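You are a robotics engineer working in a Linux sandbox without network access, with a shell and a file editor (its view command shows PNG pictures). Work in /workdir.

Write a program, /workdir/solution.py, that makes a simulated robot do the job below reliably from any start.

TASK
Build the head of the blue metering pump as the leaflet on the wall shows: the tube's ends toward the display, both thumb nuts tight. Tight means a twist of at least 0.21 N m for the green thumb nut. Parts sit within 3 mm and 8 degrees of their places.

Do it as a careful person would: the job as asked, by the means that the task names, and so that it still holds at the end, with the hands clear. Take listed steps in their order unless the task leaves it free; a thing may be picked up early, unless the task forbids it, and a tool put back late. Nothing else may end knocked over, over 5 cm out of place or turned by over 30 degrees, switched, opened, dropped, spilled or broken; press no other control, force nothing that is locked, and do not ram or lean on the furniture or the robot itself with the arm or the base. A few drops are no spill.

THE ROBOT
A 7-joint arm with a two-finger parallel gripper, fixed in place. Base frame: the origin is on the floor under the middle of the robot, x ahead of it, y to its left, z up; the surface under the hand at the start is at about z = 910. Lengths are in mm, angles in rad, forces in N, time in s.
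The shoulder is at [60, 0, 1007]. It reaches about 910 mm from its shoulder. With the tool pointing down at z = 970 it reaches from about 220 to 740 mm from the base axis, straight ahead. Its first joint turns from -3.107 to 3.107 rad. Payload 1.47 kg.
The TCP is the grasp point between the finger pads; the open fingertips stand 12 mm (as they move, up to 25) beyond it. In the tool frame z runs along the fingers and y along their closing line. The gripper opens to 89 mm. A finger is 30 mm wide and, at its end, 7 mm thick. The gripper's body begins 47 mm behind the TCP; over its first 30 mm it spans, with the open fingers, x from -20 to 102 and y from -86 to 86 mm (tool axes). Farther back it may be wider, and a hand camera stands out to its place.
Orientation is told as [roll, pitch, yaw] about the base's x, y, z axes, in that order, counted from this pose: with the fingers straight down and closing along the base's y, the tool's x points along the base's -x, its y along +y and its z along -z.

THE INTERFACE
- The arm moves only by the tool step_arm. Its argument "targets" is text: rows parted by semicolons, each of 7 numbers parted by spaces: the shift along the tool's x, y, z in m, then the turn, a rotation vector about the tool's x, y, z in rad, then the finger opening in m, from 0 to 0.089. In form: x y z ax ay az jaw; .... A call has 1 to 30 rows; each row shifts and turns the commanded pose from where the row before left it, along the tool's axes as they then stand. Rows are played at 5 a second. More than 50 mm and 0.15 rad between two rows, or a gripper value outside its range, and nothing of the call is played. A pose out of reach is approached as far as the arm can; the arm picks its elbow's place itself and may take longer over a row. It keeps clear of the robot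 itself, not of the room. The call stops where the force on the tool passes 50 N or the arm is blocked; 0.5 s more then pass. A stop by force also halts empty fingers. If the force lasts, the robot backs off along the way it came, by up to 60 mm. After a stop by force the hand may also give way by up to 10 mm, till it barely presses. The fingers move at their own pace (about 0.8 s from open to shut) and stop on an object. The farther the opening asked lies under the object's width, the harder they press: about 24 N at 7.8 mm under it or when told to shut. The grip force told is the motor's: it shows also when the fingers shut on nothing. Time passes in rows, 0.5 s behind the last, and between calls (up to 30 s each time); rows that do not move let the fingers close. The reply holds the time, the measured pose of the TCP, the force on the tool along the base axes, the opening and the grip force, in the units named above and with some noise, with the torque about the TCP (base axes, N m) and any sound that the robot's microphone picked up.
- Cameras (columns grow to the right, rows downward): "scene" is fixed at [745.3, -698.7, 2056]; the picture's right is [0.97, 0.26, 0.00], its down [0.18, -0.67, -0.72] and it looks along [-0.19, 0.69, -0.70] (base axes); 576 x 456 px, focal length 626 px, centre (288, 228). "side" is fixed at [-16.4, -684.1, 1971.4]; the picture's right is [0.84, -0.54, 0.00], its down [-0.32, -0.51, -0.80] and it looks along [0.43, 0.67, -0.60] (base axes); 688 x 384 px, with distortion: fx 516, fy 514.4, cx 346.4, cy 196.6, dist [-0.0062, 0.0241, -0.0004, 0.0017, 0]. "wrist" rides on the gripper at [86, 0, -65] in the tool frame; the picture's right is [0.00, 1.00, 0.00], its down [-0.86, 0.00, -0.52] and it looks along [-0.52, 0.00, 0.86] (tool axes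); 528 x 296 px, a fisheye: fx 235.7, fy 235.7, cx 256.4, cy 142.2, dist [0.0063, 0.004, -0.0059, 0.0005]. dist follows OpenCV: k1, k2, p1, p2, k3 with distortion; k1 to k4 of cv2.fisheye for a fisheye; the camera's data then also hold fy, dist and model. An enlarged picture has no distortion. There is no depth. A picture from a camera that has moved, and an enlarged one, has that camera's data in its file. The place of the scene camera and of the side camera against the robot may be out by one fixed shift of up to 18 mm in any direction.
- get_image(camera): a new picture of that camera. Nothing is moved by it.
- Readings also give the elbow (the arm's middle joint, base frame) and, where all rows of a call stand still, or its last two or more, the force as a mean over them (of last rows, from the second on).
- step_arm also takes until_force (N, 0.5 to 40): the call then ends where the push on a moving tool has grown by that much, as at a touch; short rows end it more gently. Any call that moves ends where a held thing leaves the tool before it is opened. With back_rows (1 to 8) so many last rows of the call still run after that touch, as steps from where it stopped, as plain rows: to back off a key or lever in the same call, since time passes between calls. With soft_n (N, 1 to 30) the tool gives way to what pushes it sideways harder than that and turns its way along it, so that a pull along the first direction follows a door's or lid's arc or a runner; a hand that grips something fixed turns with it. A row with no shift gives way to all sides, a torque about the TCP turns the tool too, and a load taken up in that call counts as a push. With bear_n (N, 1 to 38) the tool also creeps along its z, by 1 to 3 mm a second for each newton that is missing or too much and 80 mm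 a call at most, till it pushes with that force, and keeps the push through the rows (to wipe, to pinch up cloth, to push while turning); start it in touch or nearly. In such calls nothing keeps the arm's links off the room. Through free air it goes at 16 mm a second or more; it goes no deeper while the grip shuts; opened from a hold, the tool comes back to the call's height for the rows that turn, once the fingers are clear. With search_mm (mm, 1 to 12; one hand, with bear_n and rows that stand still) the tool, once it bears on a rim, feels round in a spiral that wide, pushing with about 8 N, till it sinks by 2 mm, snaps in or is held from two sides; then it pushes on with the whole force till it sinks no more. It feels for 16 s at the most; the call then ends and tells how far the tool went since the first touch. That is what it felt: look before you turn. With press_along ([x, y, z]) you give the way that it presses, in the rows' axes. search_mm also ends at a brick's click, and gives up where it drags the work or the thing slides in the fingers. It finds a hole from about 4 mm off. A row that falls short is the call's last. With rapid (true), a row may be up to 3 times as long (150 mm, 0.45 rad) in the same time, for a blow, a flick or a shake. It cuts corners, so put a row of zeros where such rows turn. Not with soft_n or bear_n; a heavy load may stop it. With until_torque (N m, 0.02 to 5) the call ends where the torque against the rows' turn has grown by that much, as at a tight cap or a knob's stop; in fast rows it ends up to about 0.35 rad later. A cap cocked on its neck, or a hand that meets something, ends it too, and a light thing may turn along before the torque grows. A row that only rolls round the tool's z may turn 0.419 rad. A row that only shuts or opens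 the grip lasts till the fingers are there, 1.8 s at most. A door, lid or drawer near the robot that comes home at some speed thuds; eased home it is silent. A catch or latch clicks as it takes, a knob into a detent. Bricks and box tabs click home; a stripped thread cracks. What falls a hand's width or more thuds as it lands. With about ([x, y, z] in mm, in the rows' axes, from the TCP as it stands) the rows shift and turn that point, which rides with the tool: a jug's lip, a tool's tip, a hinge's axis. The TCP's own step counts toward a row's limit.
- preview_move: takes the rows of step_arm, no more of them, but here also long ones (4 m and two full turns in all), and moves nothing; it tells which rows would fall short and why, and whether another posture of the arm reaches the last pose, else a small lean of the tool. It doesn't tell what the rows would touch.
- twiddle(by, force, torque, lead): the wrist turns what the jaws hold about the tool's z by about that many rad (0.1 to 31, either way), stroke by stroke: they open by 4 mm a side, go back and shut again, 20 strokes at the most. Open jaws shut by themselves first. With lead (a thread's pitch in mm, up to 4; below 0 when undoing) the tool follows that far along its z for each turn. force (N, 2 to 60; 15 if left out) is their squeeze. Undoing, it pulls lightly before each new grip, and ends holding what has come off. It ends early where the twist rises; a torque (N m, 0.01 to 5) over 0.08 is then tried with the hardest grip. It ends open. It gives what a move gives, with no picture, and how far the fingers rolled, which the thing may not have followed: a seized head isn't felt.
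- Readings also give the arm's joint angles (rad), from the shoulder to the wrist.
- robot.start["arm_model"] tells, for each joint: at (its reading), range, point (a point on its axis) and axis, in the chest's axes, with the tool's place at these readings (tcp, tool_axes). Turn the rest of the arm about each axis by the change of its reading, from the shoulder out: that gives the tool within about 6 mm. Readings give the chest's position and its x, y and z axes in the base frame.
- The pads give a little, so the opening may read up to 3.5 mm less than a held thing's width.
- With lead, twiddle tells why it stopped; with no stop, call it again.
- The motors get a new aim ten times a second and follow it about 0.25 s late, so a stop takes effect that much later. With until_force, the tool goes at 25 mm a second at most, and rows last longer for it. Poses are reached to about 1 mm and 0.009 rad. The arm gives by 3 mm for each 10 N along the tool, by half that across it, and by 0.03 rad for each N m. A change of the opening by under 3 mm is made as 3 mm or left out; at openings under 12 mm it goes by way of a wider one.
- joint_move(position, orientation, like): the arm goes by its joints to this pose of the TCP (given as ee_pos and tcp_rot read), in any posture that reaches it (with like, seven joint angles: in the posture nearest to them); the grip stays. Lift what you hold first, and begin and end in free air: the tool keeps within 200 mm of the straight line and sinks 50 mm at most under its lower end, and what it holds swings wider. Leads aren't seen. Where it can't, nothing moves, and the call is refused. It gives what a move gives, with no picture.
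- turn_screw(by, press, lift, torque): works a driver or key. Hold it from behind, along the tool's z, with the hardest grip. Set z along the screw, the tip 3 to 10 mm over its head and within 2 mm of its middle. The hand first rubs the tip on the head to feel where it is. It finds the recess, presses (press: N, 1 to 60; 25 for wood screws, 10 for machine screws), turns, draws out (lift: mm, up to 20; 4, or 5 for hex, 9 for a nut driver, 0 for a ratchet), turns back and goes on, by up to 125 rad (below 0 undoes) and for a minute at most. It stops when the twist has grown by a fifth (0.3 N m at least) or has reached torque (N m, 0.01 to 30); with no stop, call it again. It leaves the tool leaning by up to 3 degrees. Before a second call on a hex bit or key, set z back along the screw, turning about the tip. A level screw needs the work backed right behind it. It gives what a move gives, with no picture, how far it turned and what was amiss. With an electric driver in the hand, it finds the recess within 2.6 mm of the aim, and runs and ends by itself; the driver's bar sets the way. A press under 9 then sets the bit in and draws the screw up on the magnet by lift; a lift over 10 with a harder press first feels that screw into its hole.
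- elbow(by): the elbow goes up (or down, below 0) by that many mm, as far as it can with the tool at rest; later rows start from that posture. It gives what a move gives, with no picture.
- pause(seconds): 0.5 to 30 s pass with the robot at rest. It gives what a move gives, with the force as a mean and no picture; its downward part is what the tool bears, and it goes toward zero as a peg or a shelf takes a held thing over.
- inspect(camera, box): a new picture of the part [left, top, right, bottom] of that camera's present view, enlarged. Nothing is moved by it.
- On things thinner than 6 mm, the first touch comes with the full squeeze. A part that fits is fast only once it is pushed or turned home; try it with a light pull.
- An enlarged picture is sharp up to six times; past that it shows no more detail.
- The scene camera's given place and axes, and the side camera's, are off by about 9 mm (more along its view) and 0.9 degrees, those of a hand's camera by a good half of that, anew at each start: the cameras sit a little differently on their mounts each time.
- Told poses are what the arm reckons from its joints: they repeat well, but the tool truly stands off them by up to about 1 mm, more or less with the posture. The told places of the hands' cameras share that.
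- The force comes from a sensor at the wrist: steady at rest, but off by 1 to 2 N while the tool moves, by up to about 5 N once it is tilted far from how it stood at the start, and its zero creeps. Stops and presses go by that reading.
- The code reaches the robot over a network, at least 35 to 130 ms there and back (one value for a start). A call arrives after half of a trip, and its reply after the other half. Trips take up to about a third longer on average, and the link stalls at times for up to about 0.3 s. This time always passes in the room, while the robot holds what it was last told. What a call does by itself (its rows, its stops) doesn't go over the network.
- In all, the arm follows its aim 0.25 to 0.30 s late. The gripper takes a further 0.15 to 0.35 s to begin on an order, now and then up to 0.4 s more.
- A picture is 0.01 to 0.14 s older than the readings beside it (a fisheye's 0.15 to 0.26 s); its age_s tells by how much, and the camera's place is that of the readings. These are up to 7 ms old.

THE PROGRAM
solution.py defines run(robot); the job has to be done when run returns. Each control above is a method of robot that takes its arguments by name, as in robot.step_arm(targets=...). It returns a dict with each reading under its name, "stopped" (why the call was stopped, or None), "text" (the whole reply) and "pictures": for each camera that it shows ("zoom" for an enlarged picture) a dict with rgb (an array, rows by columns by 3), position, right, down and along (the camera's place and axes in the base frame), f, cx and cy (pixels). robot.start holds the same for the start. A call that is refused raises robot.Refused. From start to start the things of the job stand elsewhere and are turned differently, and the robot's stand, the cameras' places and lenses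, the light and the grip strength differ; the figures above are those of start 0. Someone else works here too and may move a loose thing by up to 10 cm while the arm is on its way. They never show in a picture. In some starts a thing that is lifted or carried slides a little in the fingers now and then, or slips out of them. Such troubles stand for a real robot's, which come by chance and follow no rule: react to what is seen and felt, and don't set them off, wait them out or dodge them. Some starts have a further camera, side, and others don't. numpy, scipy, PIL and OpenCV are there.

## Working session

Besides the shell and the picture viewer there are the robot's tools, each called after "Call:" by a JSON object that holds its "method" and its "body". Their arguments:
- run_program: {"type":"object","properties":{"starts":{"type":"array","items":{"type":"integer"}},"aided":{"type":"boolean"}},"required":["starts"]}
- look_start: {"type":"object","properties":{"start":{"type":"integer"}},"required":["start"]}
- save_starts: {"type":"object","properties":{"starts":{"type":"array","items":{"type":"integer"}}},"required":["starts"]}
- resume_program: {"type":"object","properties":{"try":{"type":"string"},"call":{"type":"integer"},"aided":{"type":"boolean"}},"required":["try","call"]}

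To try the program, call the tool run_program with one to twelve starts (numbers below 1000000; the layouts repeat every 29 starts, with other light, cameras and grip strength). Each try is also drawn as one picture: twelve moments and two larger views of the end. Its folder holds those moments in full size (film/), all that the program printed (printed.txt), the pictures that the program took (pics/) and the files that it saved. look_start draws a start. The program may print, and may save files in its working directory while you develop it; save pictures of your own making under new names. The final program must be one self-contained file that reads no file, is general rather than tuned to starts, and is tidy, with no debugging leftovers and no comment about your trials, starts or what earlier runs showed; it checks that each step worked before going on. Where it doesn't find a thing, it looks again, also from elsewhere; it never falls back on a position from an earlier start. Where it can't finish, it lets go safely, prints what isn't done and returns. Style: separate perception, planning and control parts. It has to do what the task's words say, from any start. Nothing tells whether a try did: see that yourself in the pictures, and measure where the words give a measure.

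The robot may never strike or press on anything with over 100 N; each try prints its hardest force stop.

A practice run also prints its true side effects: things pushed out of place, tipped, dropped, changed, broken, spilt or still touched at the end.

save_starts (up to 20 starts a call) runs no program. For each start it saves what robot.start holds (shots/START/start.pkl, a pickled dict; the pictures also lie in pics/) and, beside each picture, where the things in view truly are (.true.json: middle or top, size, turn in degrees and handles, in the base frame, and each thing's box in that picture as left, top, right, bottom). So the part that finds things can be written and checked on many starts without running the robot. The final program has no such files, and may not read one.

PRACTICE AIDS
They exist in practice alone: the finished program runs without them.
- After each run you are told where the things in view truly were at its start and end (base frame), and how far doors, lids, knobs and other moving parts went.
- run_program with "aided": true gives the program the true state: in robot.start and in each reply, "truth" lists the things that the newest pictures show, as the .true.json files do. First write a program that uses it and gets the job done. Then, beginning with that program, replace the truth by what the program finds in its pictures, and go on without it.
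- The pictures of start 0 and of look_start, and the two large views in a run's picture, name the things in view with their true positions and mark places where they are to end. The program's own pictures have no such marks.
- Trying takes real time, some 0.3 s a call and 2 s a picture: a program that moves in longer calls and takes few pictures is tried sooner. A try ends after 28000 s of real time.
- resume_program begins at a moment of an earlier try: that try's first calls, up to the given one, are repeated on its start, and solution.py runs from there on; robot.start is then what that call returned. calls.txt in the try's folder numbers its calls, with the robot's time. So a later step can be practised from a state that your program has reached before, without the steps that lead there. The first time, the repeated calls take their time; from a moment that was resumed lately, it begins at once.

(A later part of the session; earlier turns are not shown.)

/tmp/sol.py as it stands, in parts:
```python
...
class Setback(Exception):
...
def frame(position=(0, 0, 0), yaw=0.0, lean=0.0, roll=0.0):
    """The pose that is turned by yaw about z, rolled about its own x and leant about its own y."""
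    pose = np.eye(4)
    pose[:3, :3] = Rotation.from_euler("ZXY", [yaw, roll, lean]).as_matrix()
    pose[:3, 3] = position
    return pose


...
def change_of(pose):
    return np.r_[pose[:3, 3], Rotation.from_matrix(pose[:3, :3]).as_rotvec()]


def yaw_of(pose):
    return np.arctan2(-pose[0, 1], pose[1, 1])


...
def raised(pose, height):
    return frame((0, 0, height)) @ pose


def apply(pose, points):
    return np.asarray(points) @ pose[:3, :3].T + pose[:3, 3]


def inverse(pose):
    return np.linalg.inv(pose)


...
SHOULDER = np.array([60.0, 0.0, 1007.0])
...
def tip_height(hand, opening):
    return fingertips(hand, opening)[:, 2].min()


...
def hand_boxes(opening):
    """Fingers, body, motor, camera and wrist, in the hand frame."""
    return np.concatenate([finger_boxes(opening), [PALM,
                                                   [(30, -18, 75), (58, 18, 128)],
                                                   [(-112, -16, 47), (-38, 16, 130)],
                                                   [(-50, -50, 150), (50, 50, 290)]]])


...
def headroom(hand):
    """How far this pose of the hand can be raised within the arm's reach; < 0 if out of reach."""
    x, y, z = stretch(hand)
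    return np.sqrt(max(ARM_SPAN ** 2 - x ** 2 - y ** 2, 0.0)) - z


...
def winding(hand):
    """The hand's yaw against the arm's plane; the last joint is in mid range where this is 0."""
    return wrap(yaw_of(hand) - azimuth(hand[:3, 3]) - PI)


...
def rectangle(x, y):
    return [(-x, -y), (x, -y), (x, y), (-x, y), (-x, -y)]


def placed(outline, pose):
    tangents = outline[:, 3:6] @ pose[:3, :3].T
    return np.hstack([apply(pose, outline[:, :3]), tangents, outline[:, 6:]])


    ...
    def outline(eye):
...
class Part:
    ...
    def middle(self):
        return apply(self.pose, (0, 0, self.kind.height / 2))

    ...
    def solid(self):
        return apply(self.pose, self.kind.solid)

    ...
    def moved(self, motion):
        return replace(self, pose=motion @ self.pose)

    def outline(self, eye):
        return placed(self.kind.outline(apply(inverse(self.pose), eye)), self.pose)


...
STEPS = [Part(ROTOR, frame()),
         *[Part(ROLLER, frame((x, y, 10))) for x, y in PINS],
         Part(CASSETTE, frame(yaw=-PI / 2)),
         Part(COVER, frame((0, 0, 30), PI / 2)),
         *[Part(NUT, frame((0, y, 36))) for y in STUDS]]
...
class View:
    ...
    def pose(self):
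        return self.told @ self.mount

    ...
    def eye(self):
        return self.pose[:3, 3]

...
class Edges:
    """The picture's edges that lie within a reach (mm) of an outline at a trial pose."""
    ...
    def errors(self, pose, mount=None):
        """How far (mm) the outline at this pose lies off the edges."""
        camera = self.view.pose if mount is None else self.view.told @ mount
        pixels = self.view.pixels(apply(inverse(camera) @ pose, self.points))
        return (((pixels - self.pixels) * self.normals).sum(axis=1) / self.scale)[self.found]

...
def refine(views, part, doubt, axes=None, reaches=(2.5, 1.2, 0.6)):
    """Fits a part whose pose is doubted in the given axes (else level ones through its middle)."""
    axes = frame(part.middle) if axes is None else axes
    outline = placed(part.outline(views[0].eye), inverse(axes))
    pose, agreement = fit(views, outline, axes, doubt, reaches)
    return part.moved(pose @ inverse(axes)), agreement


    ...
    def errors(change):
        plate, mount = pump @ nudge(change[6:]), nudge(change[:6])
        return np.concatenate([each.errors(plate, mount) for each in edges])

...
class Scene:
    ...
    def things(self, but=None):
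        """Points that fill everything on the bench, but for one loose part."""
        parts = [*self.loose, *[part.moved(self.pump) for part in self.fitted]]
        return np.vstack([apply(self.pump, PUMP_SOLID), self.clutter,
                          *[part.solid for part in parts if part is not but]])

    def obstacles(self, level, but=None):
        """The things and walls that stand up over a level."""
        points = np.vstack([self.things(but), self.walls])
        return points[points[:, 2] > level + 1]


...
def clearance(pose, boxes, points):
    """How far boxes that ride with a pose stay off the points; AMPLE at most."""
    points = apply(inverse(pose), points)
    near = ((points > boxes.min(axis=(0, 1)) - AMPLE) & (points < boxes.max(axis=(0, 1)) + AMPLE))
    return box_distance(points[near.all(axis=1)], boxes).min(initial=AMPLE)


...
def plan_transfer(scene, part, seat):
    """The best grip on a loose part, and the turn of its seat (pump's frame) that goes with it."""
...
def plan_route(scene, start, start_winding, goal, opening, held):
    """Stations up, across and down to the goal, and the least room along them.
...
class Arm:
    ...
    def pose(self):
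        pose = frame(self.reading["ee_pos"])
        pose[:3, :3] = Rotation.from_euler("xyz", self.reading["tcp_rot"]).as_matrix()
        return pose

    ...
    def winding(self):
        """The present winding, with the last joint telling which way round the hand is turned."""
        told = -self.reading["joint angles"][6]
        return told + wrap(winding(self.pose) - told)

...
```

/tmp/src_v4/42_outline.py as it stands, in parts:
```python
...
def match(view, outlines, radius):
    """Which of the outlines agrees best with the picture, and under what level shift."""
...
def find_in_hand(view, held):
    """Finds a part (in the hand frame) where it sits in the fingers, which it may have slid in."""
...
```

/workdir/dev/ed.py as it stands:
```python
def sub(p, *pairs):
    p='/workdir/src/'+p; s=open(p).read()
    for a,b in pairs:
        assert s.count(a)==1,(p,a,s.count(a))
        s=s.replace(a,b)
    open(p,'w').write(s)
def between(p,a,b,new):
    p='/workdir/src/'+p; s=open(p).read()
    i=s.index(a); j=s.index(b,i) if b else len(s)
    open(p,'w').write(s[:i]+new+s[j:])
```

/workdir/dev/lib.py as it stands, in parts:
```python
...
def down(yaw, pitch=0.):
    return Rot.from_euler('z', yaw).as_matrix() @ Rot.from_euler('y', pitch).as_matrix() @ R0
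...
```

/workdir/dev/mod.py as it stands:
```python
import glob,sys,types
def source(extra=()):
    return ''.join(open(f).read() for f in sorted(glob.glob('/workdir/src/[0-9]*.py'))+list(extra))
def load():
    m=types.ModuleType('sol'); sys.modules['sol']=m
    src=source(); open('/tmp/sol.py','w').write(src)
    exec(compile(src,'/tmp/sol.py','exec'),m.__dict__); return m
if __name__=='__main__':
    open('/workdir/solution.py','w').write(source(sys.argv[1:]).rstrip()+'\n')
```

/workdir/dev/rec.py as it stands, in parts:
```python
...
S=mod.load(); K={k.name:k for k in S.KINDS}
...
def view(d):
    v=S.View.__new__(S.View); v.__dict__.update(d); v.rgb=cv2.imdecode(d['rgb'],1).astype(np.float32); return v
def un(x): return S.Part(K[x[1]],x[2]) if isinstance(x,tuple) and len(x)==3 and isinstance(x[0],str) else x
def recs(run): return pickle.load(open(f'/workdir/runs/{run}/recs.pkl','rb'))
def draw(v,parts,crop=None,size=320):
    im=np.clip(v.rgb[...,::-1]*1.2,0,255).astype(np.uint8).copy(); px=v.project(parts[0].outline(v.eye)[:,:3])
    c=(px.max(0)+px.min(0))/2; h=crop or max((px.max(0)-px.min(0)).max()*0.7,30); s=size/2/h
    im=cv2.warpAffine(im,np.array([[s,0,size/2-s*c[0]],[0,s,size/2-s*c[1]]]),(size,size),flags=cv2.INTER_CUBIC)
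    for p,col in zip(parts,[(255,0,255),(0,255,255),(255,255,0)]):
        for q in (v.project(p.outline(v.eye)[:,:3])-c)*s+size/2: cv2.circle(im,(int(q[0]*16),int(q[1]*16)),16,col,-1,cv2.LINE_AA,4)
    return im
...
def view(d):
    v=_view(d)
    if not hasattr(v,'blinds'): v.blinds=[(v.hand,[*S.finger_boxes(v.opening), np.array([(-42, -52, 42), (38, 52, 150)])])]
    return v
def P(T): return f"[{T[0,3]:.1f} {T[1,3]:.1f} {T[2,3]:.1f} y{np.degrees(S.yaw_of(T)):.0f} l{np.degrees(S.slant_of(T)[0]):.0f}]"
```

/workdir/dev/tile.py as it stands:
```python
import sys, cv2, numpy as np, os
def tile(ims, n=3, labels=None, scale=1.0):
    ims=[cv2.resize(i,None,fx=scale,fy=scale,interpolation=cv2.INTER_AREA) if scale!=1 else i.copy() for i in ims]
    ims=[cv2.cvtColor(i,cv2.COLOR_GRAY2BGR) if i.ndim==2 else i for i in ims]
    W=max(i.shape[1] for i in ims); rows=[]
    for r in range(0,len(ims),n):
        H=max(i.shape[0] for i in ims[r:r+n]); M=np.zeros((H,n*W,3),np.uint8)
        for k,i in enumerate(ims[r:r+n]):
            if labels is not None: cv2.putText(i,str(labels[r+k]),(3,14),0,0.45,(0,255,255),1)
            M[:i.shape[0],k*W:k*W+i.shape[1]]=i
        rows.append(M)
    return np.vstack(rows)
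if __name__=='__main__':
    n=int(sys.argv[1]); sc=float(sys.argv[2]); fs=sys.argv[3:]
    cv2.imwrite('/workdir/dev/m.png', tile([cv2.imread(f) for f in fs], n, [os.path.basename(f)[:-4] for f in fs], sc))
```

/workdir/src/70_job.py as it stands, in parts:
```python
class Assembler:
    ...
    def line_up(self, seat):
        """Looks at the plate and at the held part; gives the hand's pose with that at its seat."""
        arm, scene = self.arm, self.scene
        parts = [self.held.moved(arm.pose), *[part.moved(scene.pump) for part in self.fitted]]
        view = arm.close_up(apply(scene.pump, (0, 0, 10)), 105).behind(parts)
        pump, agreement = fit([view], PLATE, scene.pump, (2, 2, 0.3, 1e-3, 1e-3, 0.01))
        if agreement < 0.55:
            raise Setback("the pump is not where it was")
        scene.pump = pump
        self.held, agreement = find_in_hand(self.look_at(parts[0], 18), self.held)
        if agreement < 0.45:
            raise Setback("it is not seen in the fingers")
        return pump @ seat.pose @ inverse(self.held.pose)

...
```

View /workdir/dev/m.png

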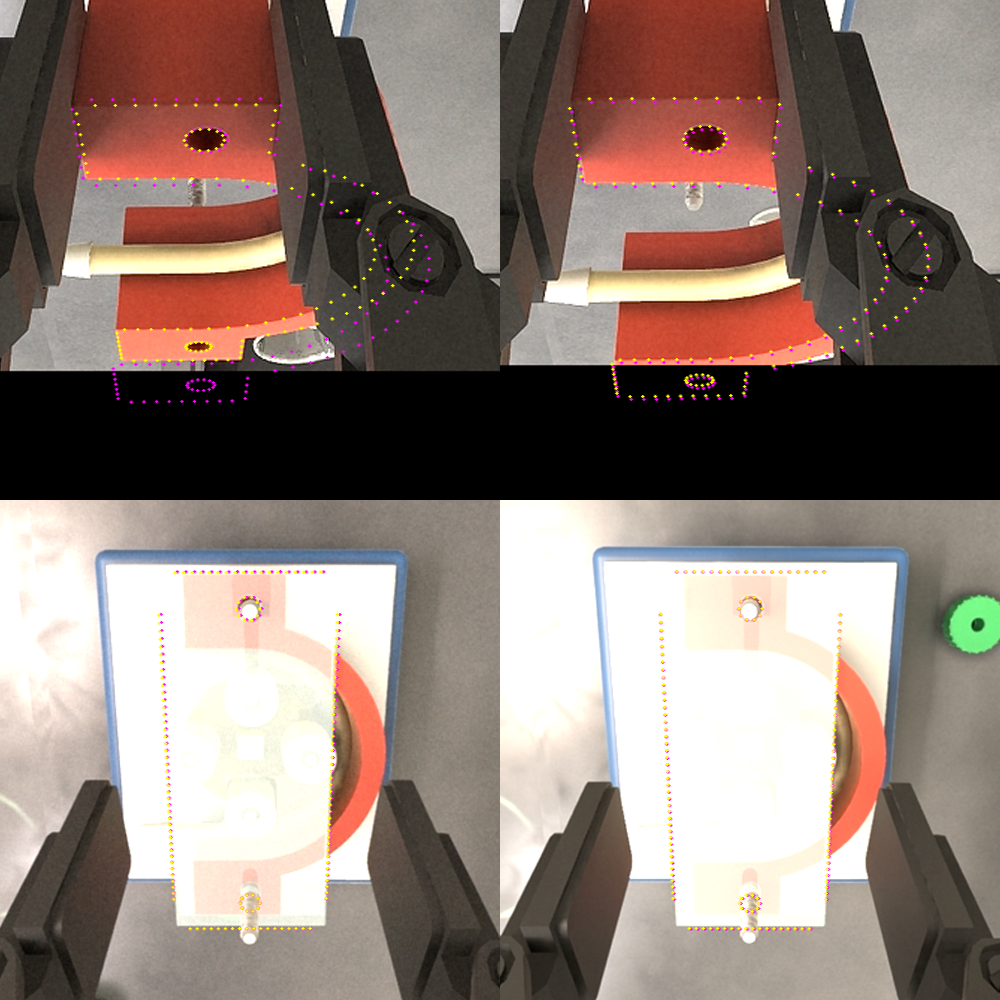

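```bash
cd /workdir/dev && cat > t27.py <<'EOF'
from rec import *
ims=[]
for run,n in (('042_start15',177),('042_start15',236)):
    r=[r for r in recs(run) if r[1]=='find_in_hand' and r[0]==n][0]
    v=view(r[2]); held=un(r[3][0]); f=un(r[4][0]); ax=v.hand@S.frame((0,0,-18))
    for x in (-4,-2,0,2,4,6):
        best=[]
        for tilt in np.arange(0,0.16,0.02):
            g=held.moved(v.hand@S.frame((x,0,-18-x*0.8),0,tilt)@S.frame((0,0,18)))
            best.append(S.refine([v],g,(0.01,1,3,0.004,0.05,0.01),ax))
        q,c=max(best,key=lambda e:e[1]); h=q.moved(S.inverse(v.hand))
        e=S.Edges(v,q.outline(v.eye),np.eye(4),1.2); e=S.Edges(v,S.placed(q.outline(v.eye),S.inverse(ax)),ax,1.2); er=e.errors(ax)
        print(n,x,f'{c:.2f} rms {np.sqrt(np.mean(er**2)):.3f} med {np.median(abs(er)):.3f}',h.middle-held.middle,np.degrees(S.change_of(h.pose@S.inverse(held.pose))[3:]))
        if n==177 and x in (0,4): ims.append(draw(v,[q],size=800,crop=190))
cv2.imwrite('m.png',np.hstack(ims))
EOF
python3 t27.py
```

```text
177 -4 0.82 rms 0.291 med 0.130 [-4.49 -0.11 -2.49] [0.02 4.79 0.02]
177 -2 0.90 rms 0.207 med 0.098 [-2.43 -0.06 -3.46] [0.02 4.49 0.01]
177 0 0.95 rms 0.166 med 0.064 [-0.41 -0.07 -4.41] [ 0.01  4.19 -0.05]
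177 2 0.95 rms 0.152 med 0.062 [ 1.58 -0.14 -5.32] [ 0.01  3.92 -0.07]
177 4 0.84 rms 0.217 med 0.051 [ 3.6  -0.26 -6.28] [ 0.    3.62 -0.12]
177 6 0.79 rms 0.309 med 0.076 [ 5.62 -0.31 -7.24] [-0.01  3.32 -0.12]
236 -4 0.79 rms 0.312 med 0.089 [-4.   -0.38  1.12] [ 0.    0.67 -0.03]
236 -2 0.82 rms 0.227 med 0.072 [-2.01 -0.33  0.28] [ 0.01  0.32 -0.01]
236 0 0.94 rms 0.127 med 0.069 [ 0.   -0.28 -0.58] [ 0.01 -0.03  0.01]
236 2 0.96 rms 0.096 med 0.061 [ 2.03 -0.28 -1.43] [ 0.02 -0.38 -0.  ]
236 4 0.88 rms 0.254 med 0.052 [ 4.07  0.09 -2.3 ] [ 0.01 -0.74  0.07]
236 6 0.77 rms 0.272 med 0.082 [ 6.12  0.24 -3.18] [-0.   -1.1   0.12]
```

View /workdir/dev/m.png

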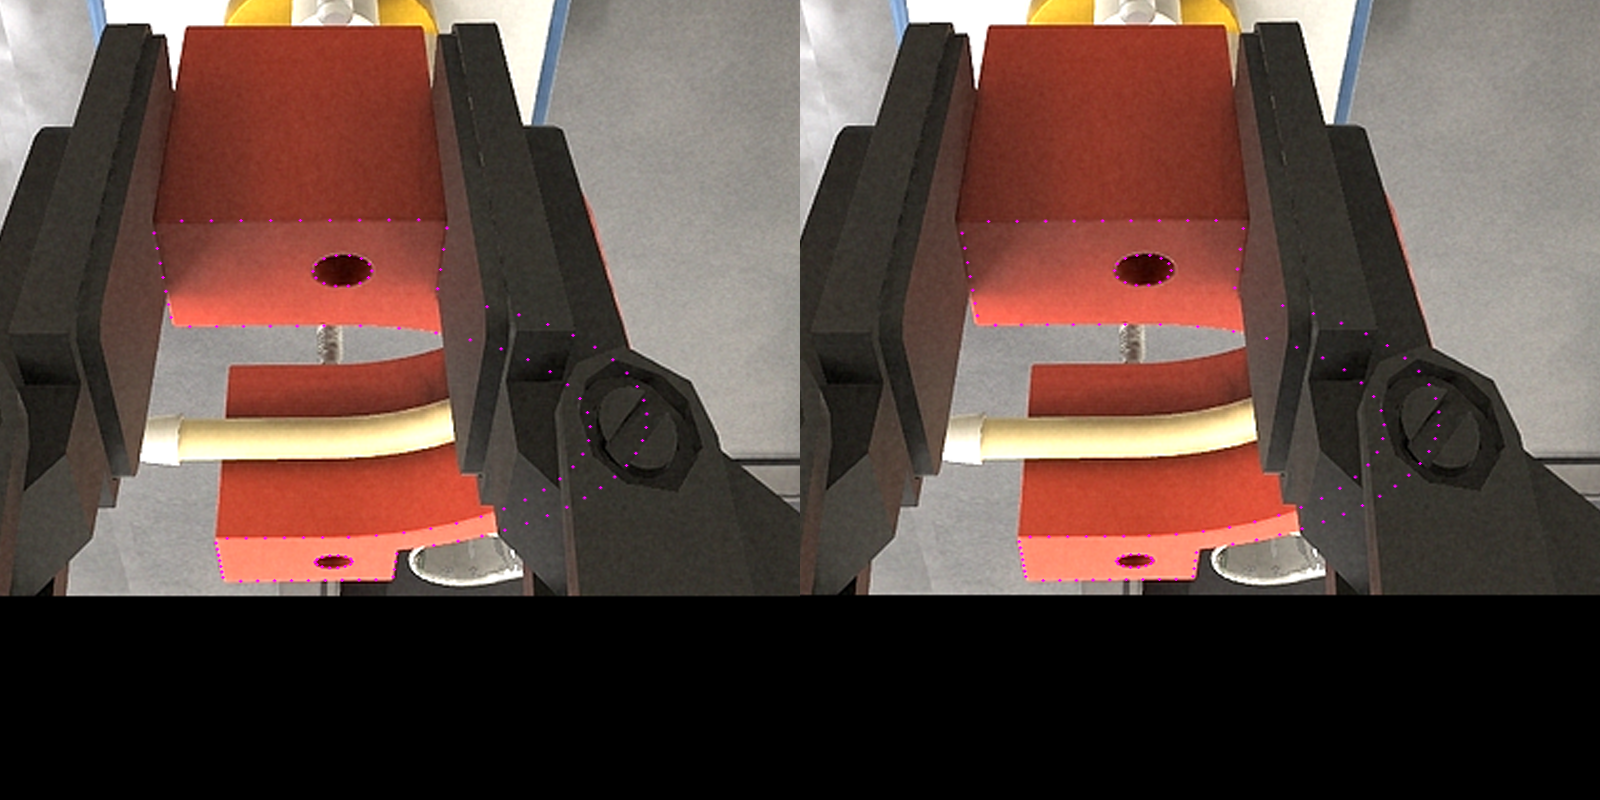

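```bash
cd /workdir/dev && cat > /tmp/p1.py <<'EOF'
from ed import *
between('42_outline.py','def find_in_hand',None,'''def find_in_hand(view, held):
    """Finds a part (hand frame) where it sits in the fingers; it may have sagged or slid down."""
    part = held.moved(view.hand)
    found, agreement = refine([view], part, (1.5, 1, 0.4, 0.004, 0.01, 0.01), view.hand)
    if agreement < 0.8:
        pads = view.hand @ frame((0, 0, -18))
        trials = [part.moved(raised(pads, -slide) @ frame(lean=tilt) @ inverse(pads))
                  for tilt, slide in product(np.arange(-0.3, 0.31, 0.025), range(0, 13, 2))]
        index, _ = match(view, [trial.outline(view.eye) for trial in trials], 1.5)
        slid, better = refine([view], trials[index], (1e-3, 1, 3, 0.004, 0.05, 0.01), pads)
        if better > agreement + 0.12:
            found, agreement = slid, better
    return found.moved(inverse(view.hand)), agreement


''')
EOF
PYTHONPATH=. python3 /tmp/p1.py; cat > t28.py <<'EOF'
from rec import *
for run in sys.argv[1:]:
    out=[]
    for r in recs(run):
        if r[1]=='find_in_hand':
            v=view(r[2]); held=un(r[3][0]); f,a=S.find_in_hand(v,held); t=np.degrees(S.change_of(f.pose@S.inverse(held.pose))[4]); d=f.middle-held.middle
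            if abs(t)>0.8 or abs(d[2])>0.7 or a<0.65: out.append(f"{r[0]} {held.kind.name[:3]} {a:.2f} t{t:.1f} {d}")
    print(run,' | '.join(out),flush=True)
EOF
timeout 500 python3 t28.py $(cd ../runs; ls -d 042_* 032_*)
```

```text
032_start13 
032_start14 387 rol 0.81 t-2.2 [ 0.23 -0.29  0.7 ] | 430 cov 0.80 t-0.9 [-0.1  -0.14 -5.77]
032_start29 162 rol 0.81 t-1.7 [0.18 0.13 0.6 ] | 181 cas 0.85 t4.8 [-0.47  0.35 -3.72]
032_start30 99 rol 0.64 t-0.1 [ 0.4  -0.45  0.02]
032_start31 134 cas 0.87 t-1.1 [ 0.01 -0.68  0.63]
032_start32 50 rot 0.56 t-0.9 [-0.14  0.16 -2.82] | 139 cas 0.61 t-0.0 [ 1.1  -0.31  0.09]
032_start33 
032_start34 
032_start35 81 rol 0.79 t-1.9 [0.22 0.12 1.04]
032_start36 
032_start37 
032_start38 
042_start15 108 rol 0.79 t-2.0 [ 0.23 -0.53  0.39] | 177 cas 0.95 t4.2 [-0.41 -0.07 -4.41]
042_start16 106 rol 0.62 t-0.1 [ 0.25 -0.64  0.06]
042_start17 
042_start18 
042_start39 
042_start40 
042_start41 
042_start42 83 rol 0.64 t-0.1 [-0.25 -0.22 -0.01]
042_start43 
042_start58 
042_start59 123 rol 0.63 t-0.2 [ 0.13  0.03 -0.07]
042_start60 
```

```bash
cd /workdir/dev && cat > t29.py <<'EOF'
from rec import *
import os
L={}
for d in sorted(glob.glob('/workdir/runs/0[234]*_start*')):
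    k=int(d.split('start')[1])%29
    if not os.path.exists(d+'/states.pkl') or int(d.split('/')[-1][:3]) not in (32,33,42): continue
    try: st=pickle.load(open(d+'/states.pkl','rb'))
    except Exception: continue
    c=[s for n,(name,a,s) in st.items() if name=='install' and not s['fitted'] and len(s['scene'][1])==9]
    if c: L[k]=c[0]['scene']
pickle.dump(L,open('/tmp/layouts.pkl','wb')); print(sorted(L))
im=np.full((900,1400,3),255,np.uint8); col={'rotor':(0,200,255),'roller':(128,128,128),'cassette':(0,0,255),'cover':(255,150,0),'thumb nut':(0,180,0)}
for k,(pump,loose,cl,w) in sorted(L.items()):
    row=[]
    for _,n,T in loose:
        p=S.Part(K[n],T); r=np.linalg.norm(p.middle[:2]-S.SHOULDER[:2]); l=S.apply(S.inverse(pump),p.middle)
        if n in('cover','cassette','rotor'): row.append(f"{n[:3]} r{r:.0f} ({l[0]:.0f},{l[1]:.0f}) y{np.degrees(S.yaw_of(S.inverse(pump)@T)):.0f}")
        for q in S.apply(S.inverse(pump),p.solid[::3]): cv2.circle(im,(int(700-q[1]*1.3),int(400-q[0]*1.3)),1,col[n],-1)
    for q in S.apply(S.inverse(pump),np.vstack([cl[cl[:,2]<925],w[w[:,2]<925]]).astype(float)): cv2.circle(im,(int(700-q[1]*1.3),int(400-q[0]*1.3)),1,(0,0,0),-1)
    q=S.apply(S.inverse(pump),S.SHOULDER); cv2.circle(im,(int(700-q[1]*1.3),int(400-q[0]*1.3)),6,(255,0,255),-1)
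    print(k,P(pump),f"r{np.linalg.norm(pump[:2,3]-S.SHOULDER[:2]):.0f}",'; '.join(sorted(row)),'small max r',int(max(np.linalg.norm(T[:2,3]-S.SHOULDER[:2]) for _,n,T in loose if n in('roller','thumb nut'))))
cv2.rectangle(im,(700-97,400-81),(700+97,400+81),(255,0,0),2)
cv2.imwrite('m.png',im)
EOF
python3 t29.py
```

```text
[0, 1, 2, 3, 4, 5, 6, 7, 8, 9, 10, 11, 12, 13, 14, 15, 16, 17, 18]
0 [514.9 219.6 977.3 y-0 l0] r505 cas r632 (-57,271) y81; cov r650 (119,85) y88; rot r497 (-103,131) y46 small max r 487
1 [349.4 449.0 977.6 y45 l-0] r534 cas r380 (-159,-3) y-175; cov r698 (98,209) y-110; rot r495 (-117,171) y-19 small max r 655
2 [243.4 555.0 977.5 y45 l-0] r585 cas r672 (-44,208) y171; cov r763 (103,175) y-117; rot r510 (-200,132) y-52 small max r 522
3 [516.7 269.0 977.4 y-0 l-0] r530 cas r619 (-68,212) y-28; cov r701 (78,184) y84; rot r388 (-97,-123) y4 small max r 630
4 [465.6 219.8 976.8 y-0 l-0] r461 cas r558 (-67,223) y94; cov r655 (105,191) y-79; rot r387 (-157,77) y24 small max r 588
5 [514.9 269.7 977.8 y-0 l0] r529 cas r621 (-46,198) y33; cov r707 (96,174) y84; rot r532 (-192,193) y24 small max r 487
6 [514.8 169.0 977.6 y-0 l-0] r485 cas r585 (-23,225) y-114; cov r638 (126,95) y88; rot r358 (-220,101) y-4 small max r 578
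7 [515.5 270.1 977.6 y-0 l-0] r530 cas r621 (-41,192) y-96; cov r699 (89,168) y-77; rot r505 (-178,152) y32 small max r 629
8 [514.6 169.8 977.9 y-0 l-0] r485 cas r594 (-42,257) y10; cov r657 (99,183) y72; rot r369 (-183,80) y-20 small max r 550
9 [514.5 119.4 977.9 y0 l-0] r470 cas r508 (-53,192) y-149; cov r634 (77,226) y87; rot r393 (-213,190) y7 small max r 392
10 [464.6 170.3 977.6 y0 l0] r439 cas r475 (-93,188) y23; cov r600 (57,213) y-90; rot r411 (-229,202) y-36 small max r 544
11 [514.9 220.8 977.8 y0 l-0] r506 cas r561 (-52,169) y83; cov r702 (96,215) y86; rot r422 (-197,114) y18 small max r 456
12 [514.2 120.5 978.5 y0 l-0] r470 cas r566 (-22,245) y78; cov r632 (96,189) y-82; rot r354 (-155,69) y-36 small max r 654
13 [466.0 219.3 977.7 y-0 l-0] r461 cas r519 (-140,226) y-3; cov r659 (92,212) y-82; rot r244 (-187,-110) y-16 small max r 625
14 [514.8 119.5 977.2 y0 l-0] r470 cas r306 (-184,23) y84; cov r625 (81,203) y-78; rot r465 (-130,213) y42 small max r 691
15 [349.9 520.0 977.2 y45 l0] r595 cas r552 (-136,175) y-24; cov r740 (129,73) y-89; rot r420 (-204,38) y-31 small max r 571
16 [350.4 448.2 977.8 y45 l-0] r534 cas r379 (-173,36) y114; cov r694 (82,230) y-96; rot r567 (-57,211) y-66 small max r 660
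17 [243.4 554.6 978.2 y45 l-0] r584 cas r591 (-137,186) y46; cov r757 (45,239) y-109; rot r475 (-165,50) y-33 small max r 605
18 [421.1 520.5 977.1 y45 l0] r633 cas r642 (-95,251) y134; cov r764 (81,180) y-100; rot r460 (-218,104) y-18 small max r 640
```

View /workdir/dev/m.png

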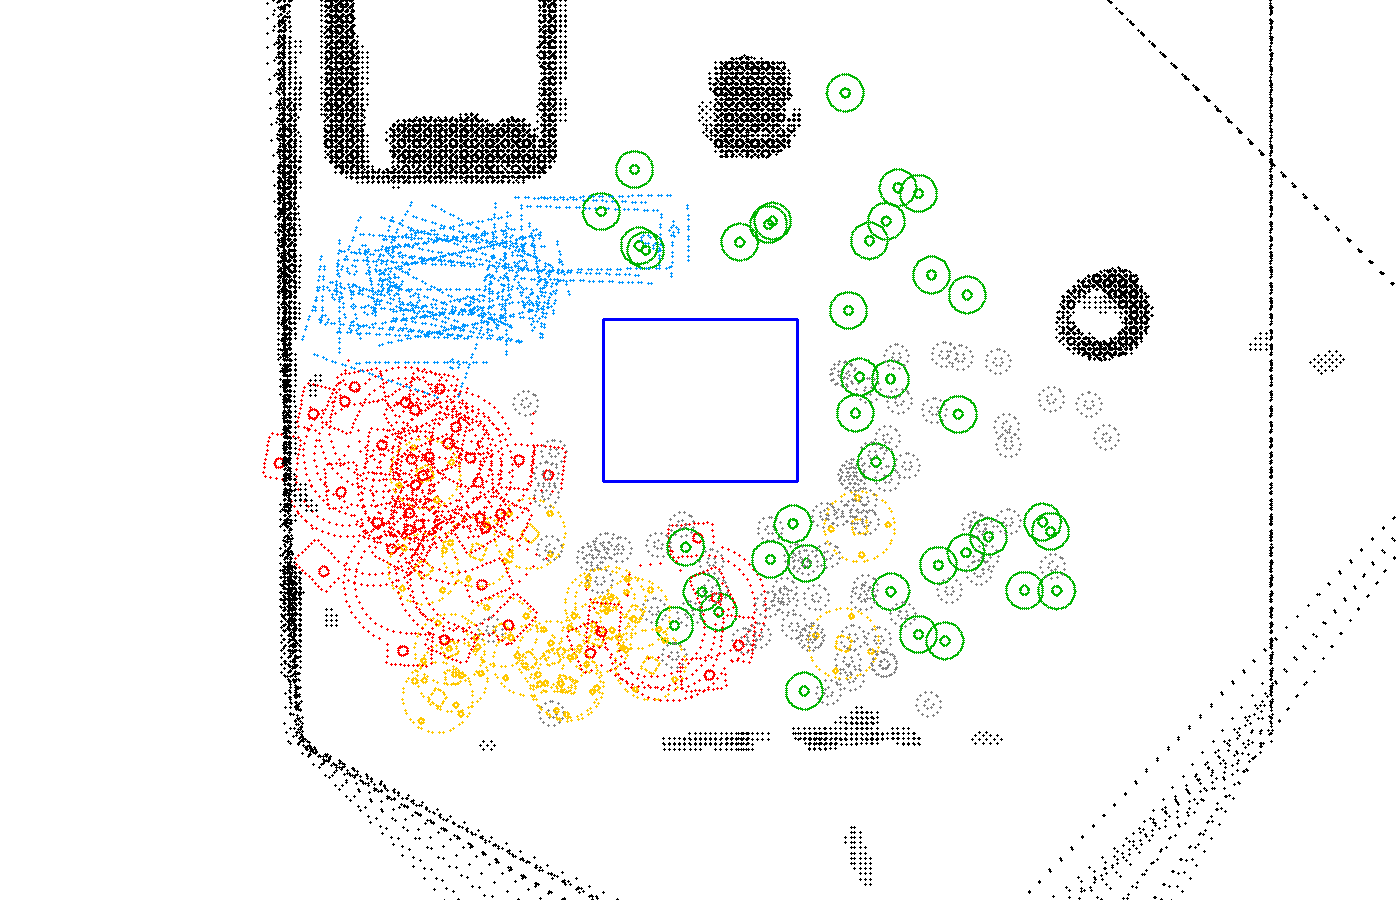

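```bash
cd /workdir/dev && cat > t30.py <<'EOF'
from rec import *
def scene(s):
    pump,loose,cl,w=s['scene']; return S.Scene(pump,[un(p) for p in s['fitted']],[un(p) for p in loose],[],cl.astype(float),w.astype(float))
st=pickle.load(open('/workdir/runs/042_start18/states.pkl','rb'))
print([(n,v[0]) for n,v in st.items()][:22])
name,a,s=st[122]; sc=scene(s); part=[p for p in sc.loose if p.kind is S.CASSETTE][0]
grip,seat=S.plan_transfer(sc,part,S.STEPS[5].pose); held=S.Part(part.kind,S.inverse(grip)); sc.loose.remove(part)
start=part.pose@grip; goal=S.raised(sc.pump@seat@grip,68)
print(P(goal),S.headroom(goal))
route,room=S.plan_route(sc,start,S.winding(start),goal,34,held); th=sc.things()
for h in route: print(P(h),f"head {S.headroom(h):.0f} hand {S.clearance(h,S.hand_boxes(34),th):.1f} wall {S.clearance(h,S.hand_boxes(34),sc.walls):.1f} held {S.clearance(h@held.pose,held.kind.boxes,th):.1f}")
EOF
python3 t30.py; grep -n "^14[6-9] \|^150 " ../runs/042_start41/joints.txt | cut -c1-330
```

```text
[(1, 'survey'), (37, 'install'), (44, 'insert'), (54, 'install'), (61, 'insert'), (71, 'install'), (78, 'insert'), (88, 'install'), (95, 'insert'), (105, 'install'), (112, 'insert'), (122, 'install'), (129, 'set_down'), (133, 'survey'), (168, 'install'), (175, 'set_down'), (179, 'survey'), (214, 'install'), (221, 'set_down'), (225, 'survey'), (260, 'install'), (267, 'set_down')]
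[374.0 561.1 1082.0 y-45 l-0] -20.800669972860646
[239.0 635.3 1002.0 y179 l-0] head 25 hand 15.0 wall 15.0 held 15.0
[241.5 627.4 1002.0 y-174 l-0] head 39 hand 15.0 wall 15.0 held 15.0
[244.0 619.4 1002.0 y-167 l-0] head 53 hand 15.0 wall 15.0 held 15.0
[246.5 611.5 1002.0 y-161 l-0] head 66 hand 15.0 wall 15.0 held 15.0
[248.9 603.5 1002.0 y-154 l-0] head 78 hand 15.0 wall 15.0 held 15.0
[251.4 595.6 1002.0 y-147 l-0] head 90 hand 15.0 wall 15.0 held 15.0
[253.9 587.7 1002.0 y-140 l-0] head 101 hand 15.0 wall 15.0 held 15.0
[256.4 579.7 1002.0 y-133 l-0] head 111 hand 15.0 wall 15.0 held 15.0
[258.9 571.8 1002.0 y-127 l-0] head 121 hand 15.0 wall 15.0 held 15.0
[261.4 563.8 1002.0 y-120 l-0] head 131 hand 15.0 wall 15.0 held 15.0
[263.9 555.9 1002.0 y-113 l-0] head 140 hand 15.0 wall 15.0 held 15.0
[266.4 547.9 1002.0 y-106 l-0] head 149 hand 15.0 wall 15.0 held 15.0
[268.9 540.0 1002.0 y-99 l-0] head 157 hand 15.0 wall 15.0 held 15.0
[271.4 532.0 1002.0 y-93 l-0] head 165 hand 15.0 wall 15.0 held 15.0
[273.9 524.1 1022.0 y-86 l-0] head 153 hand 15.0 wall 15.0 held 15.0
[276.4 516.1 1022.0 y-79 l-0] head 160 hand 15.0 wall 15.0 held 15.0
[278.9 508.2 1032.0 y-72 l-0] head 157 hand 15.0 wall 15.0 held 15.0
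[281.4 500.2 1032.0 y-65 l-0] head 164 hand 15.0 wall 15.0 held 15.0
[283.9 492.3 1032.0 y-59 l-0] head 171 hand 15.0 wall 15.0 held 15.0
[286.4 484.4 1032.0 y-52 l-0] head 177 hand 15.0 wall 15.0 held 15.0
[288.9 476.4 1032.0 y-45 l-0] head 183 hand 15.0 wall 15.0 held 15.0
[301.1 488.5 1062.0 y-45 l-0] head 137 hand 15.0 wall 15.0 held 15.0
[313.2 500.6 1062.0 y-45 l-0] head 119 hand 15.0 wall 15.0 held 15.0
[325.4 512.7 1062.0 y-45 l-0] head 99 hand 15.0 wall 15.0 held 15.0
[337.5 524.8 1082.0 y-45 l-0] head 58 hand 15.0 wall 15.0 held 15.0
[349.7 536.9 1082.0 y-45 l-0] head 34 hand 15.0 wall 15.0 held 14.8
[361.8 549.0 1082.0 y-45 l-0] head 8 hand 15.0 wall 15.0 held 14.2
[374.0 561.1 1058.2 y-45 l-0] head 3 hand 9.6 wall 15.0 held -9.8
[374.0 561.1 1082.0 y-45 l-0] head -21 hand 15.0 wall 15.0 held 14.0
79:146 step [493.1, 120.1, 1083.3] [-0.001, 0.002, -2.091] [-0.506, -0.136, 0.717, 1.817, 0.093, 1.426, -0.857] [75.9, 30.0, 1303.0] 30.7 
80:147 step [343.3, -5.3, 1081.7] [-0.004, 0.138, 0.759] [-0.997, -0.831, 0.663, 2.199, 0.344, 1.688, 1.895] [-15.0, 176.1, 1234.7] 30.7 
81:148 step [333.1, -13.8, 1033.9] [-0.002, 0.15, 0.522] [-0.955, -0.836, 0.67, 2.347, 0.351, 1.593, 2.128] [-22.9, 174.2, 1234.0] 30.7  out of reach, approached as far as the arm can: row 4 (row 4: the arm would meet the robot's body; short by 13.0 mm and 0.0 rad)
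82:149 elbo [333.2, -13.7, 1034.2] [-0.002, 0.15, 0.523] [-0.901, -0.808, 0.642, 2.349, 0.323, 1.578, 2.162] [-29.1, 162.9, 1239.7] 30.7  out of reach, approached as far as the arm can: row 1
83:150 step [333.5, -13.1, 1018.8] [-0.003, 0.15, 0.522] [-0.922, -0.826, 0.674, 2.389, 0.351, 1.546, 2.149] [-27.0, 169.0, 1236.2] 30.7  out of reach, approached as far as the arm can: row 2 (row 2: the arm would meet the robot's body; short by 28.0 mm and 0.0 rad)
```

```bash
cd /workdir/dev && cat > t31.py <<'EOF'
from rec import *
from itertools import product
def scene(s):
    pump,loose,cl,w=s['scene']; return S.Scene(pump,[un(p) for p in s['fitted']],[un(p) for p in loose],[],cl.astype(float),w.astype(float))
st=pickle.load(open('/workdir/runs/042_start15/states.pkl','rb'))
name,a,s=st[283]; sc=scene(s); part=[p for p in sc.loose if p.kind is S.COVER][0]; pts=sc.obstacles(part.level,part)
for roll in (0,0.1,0.2,0.3,0.4):
    rows=[]
    for x,yaw,lean,sg in product(range(-60,61,12),(0,np.pi),np.arange(-0.75,0.76,0.15),(-1,1)):
        g=S.frame((x,0,3),yaw,lean,sg*roll)@S.frame((0,0,22-6-28*roll-10*abs(lean)*0)); h=part.pose@g
        rows.append((min(S.clearance(h,S.hand_boxes(68),pts),S.headroom(h)/3),x,yaw,lean,sg*roll,S.clearance(h,S.hand_boxes(68),pts),S.headroom(h),S.winding(h),S.tip_height(h,56)-910))
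    for r in sorted(rows,reverse=True)[:4]: print(np.array(r[1:]))
    print()
EOF
python3 t31.py; ls ../runs/042_start15/pics | sed -n '1,200p' | grep wrist.png | tr '\n' ' '
```

```text
[ 24.     3.14  -0.6    0.    -5.76 -23.79  -1.83   7.1 ]
[ 24.     3.14  -0.6    0.    -5.76 -23.79  -1.83   7.1 ]
[ 24.     0.     0.6    0.    -5.76 -23.79   1.31   7.1 ]
[ 24.     0.     0.6    0.    -5.76 -23.79   1.31   7.1 ]

[-48.     3.14  -0.45  -0.1   -2.56   0.81  -1.93   2.65]
[-48.     0.     0.45   0.1   -2.56   0.81   1.21   2.65]
[-60.     0.     0.6    0.1   -2.96  31.61   1.2    1.37]
[-60.     3.14  -0.6   -0.1   -2.96  31.61  -1.94   1.37]

[-48.     0.     0.3    0.2    4.6   49.9    1.21  -1.64]
[-48.     3.14  -0.3   -0.2    4.52  49.9   -1.93  -1.64]
[-36.     3.14  -0.15  -0.2    3.65  21.    -1.92   0.13]
[-36.     0.     0.15   0.2    3.65  21.     1.22   0.13]

[-60.     3.14   0.    -0.3    5.94  28.59  -1.95  -3.58]
[-60.     0.     0.     0.3    5.94  28.59   1.19  -3.58]
[-48.     0.     0.     0.3    5.94  44.8    1.21  -3.58]
[-60.     0.     0.15   0.3    4.88  74.88   1.19  -5.57]

[-60.     0.    -0.15   0.4    7.35  53.26   1.19 -10.84]
[-60.     3.14   0.15  -0.4    7.35  53.26  -1.95 -10.84]
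[-60.     0.     0.     0.4    6.96 102.29   1.19  -8.95]
[-60.     3.14   0.    -0.4    6.96 102.29  -1.95  -8.95]

000_wrist.png 001_wrist.png 007_wrist.png 010_wrist.png 013_wrist.png 017_wrist.png 020_wrist.png 023_wrist.png 027_wrist.png 030_wrist.png 033_wrist.png 059_wrist.png 062_wrist.png 066_wrist.png 069_wrist.png 072_wrist.png 076_wrist.png 079_wrist.png 082_wrist.png 086_wrist.png 227_wrist.png 230_wrist.png 233_wrist.png 236_wrist.png 239_wrist.png 242_wrist.png 245_wrist.png 248_wrist.png 252_wrist.png 
```

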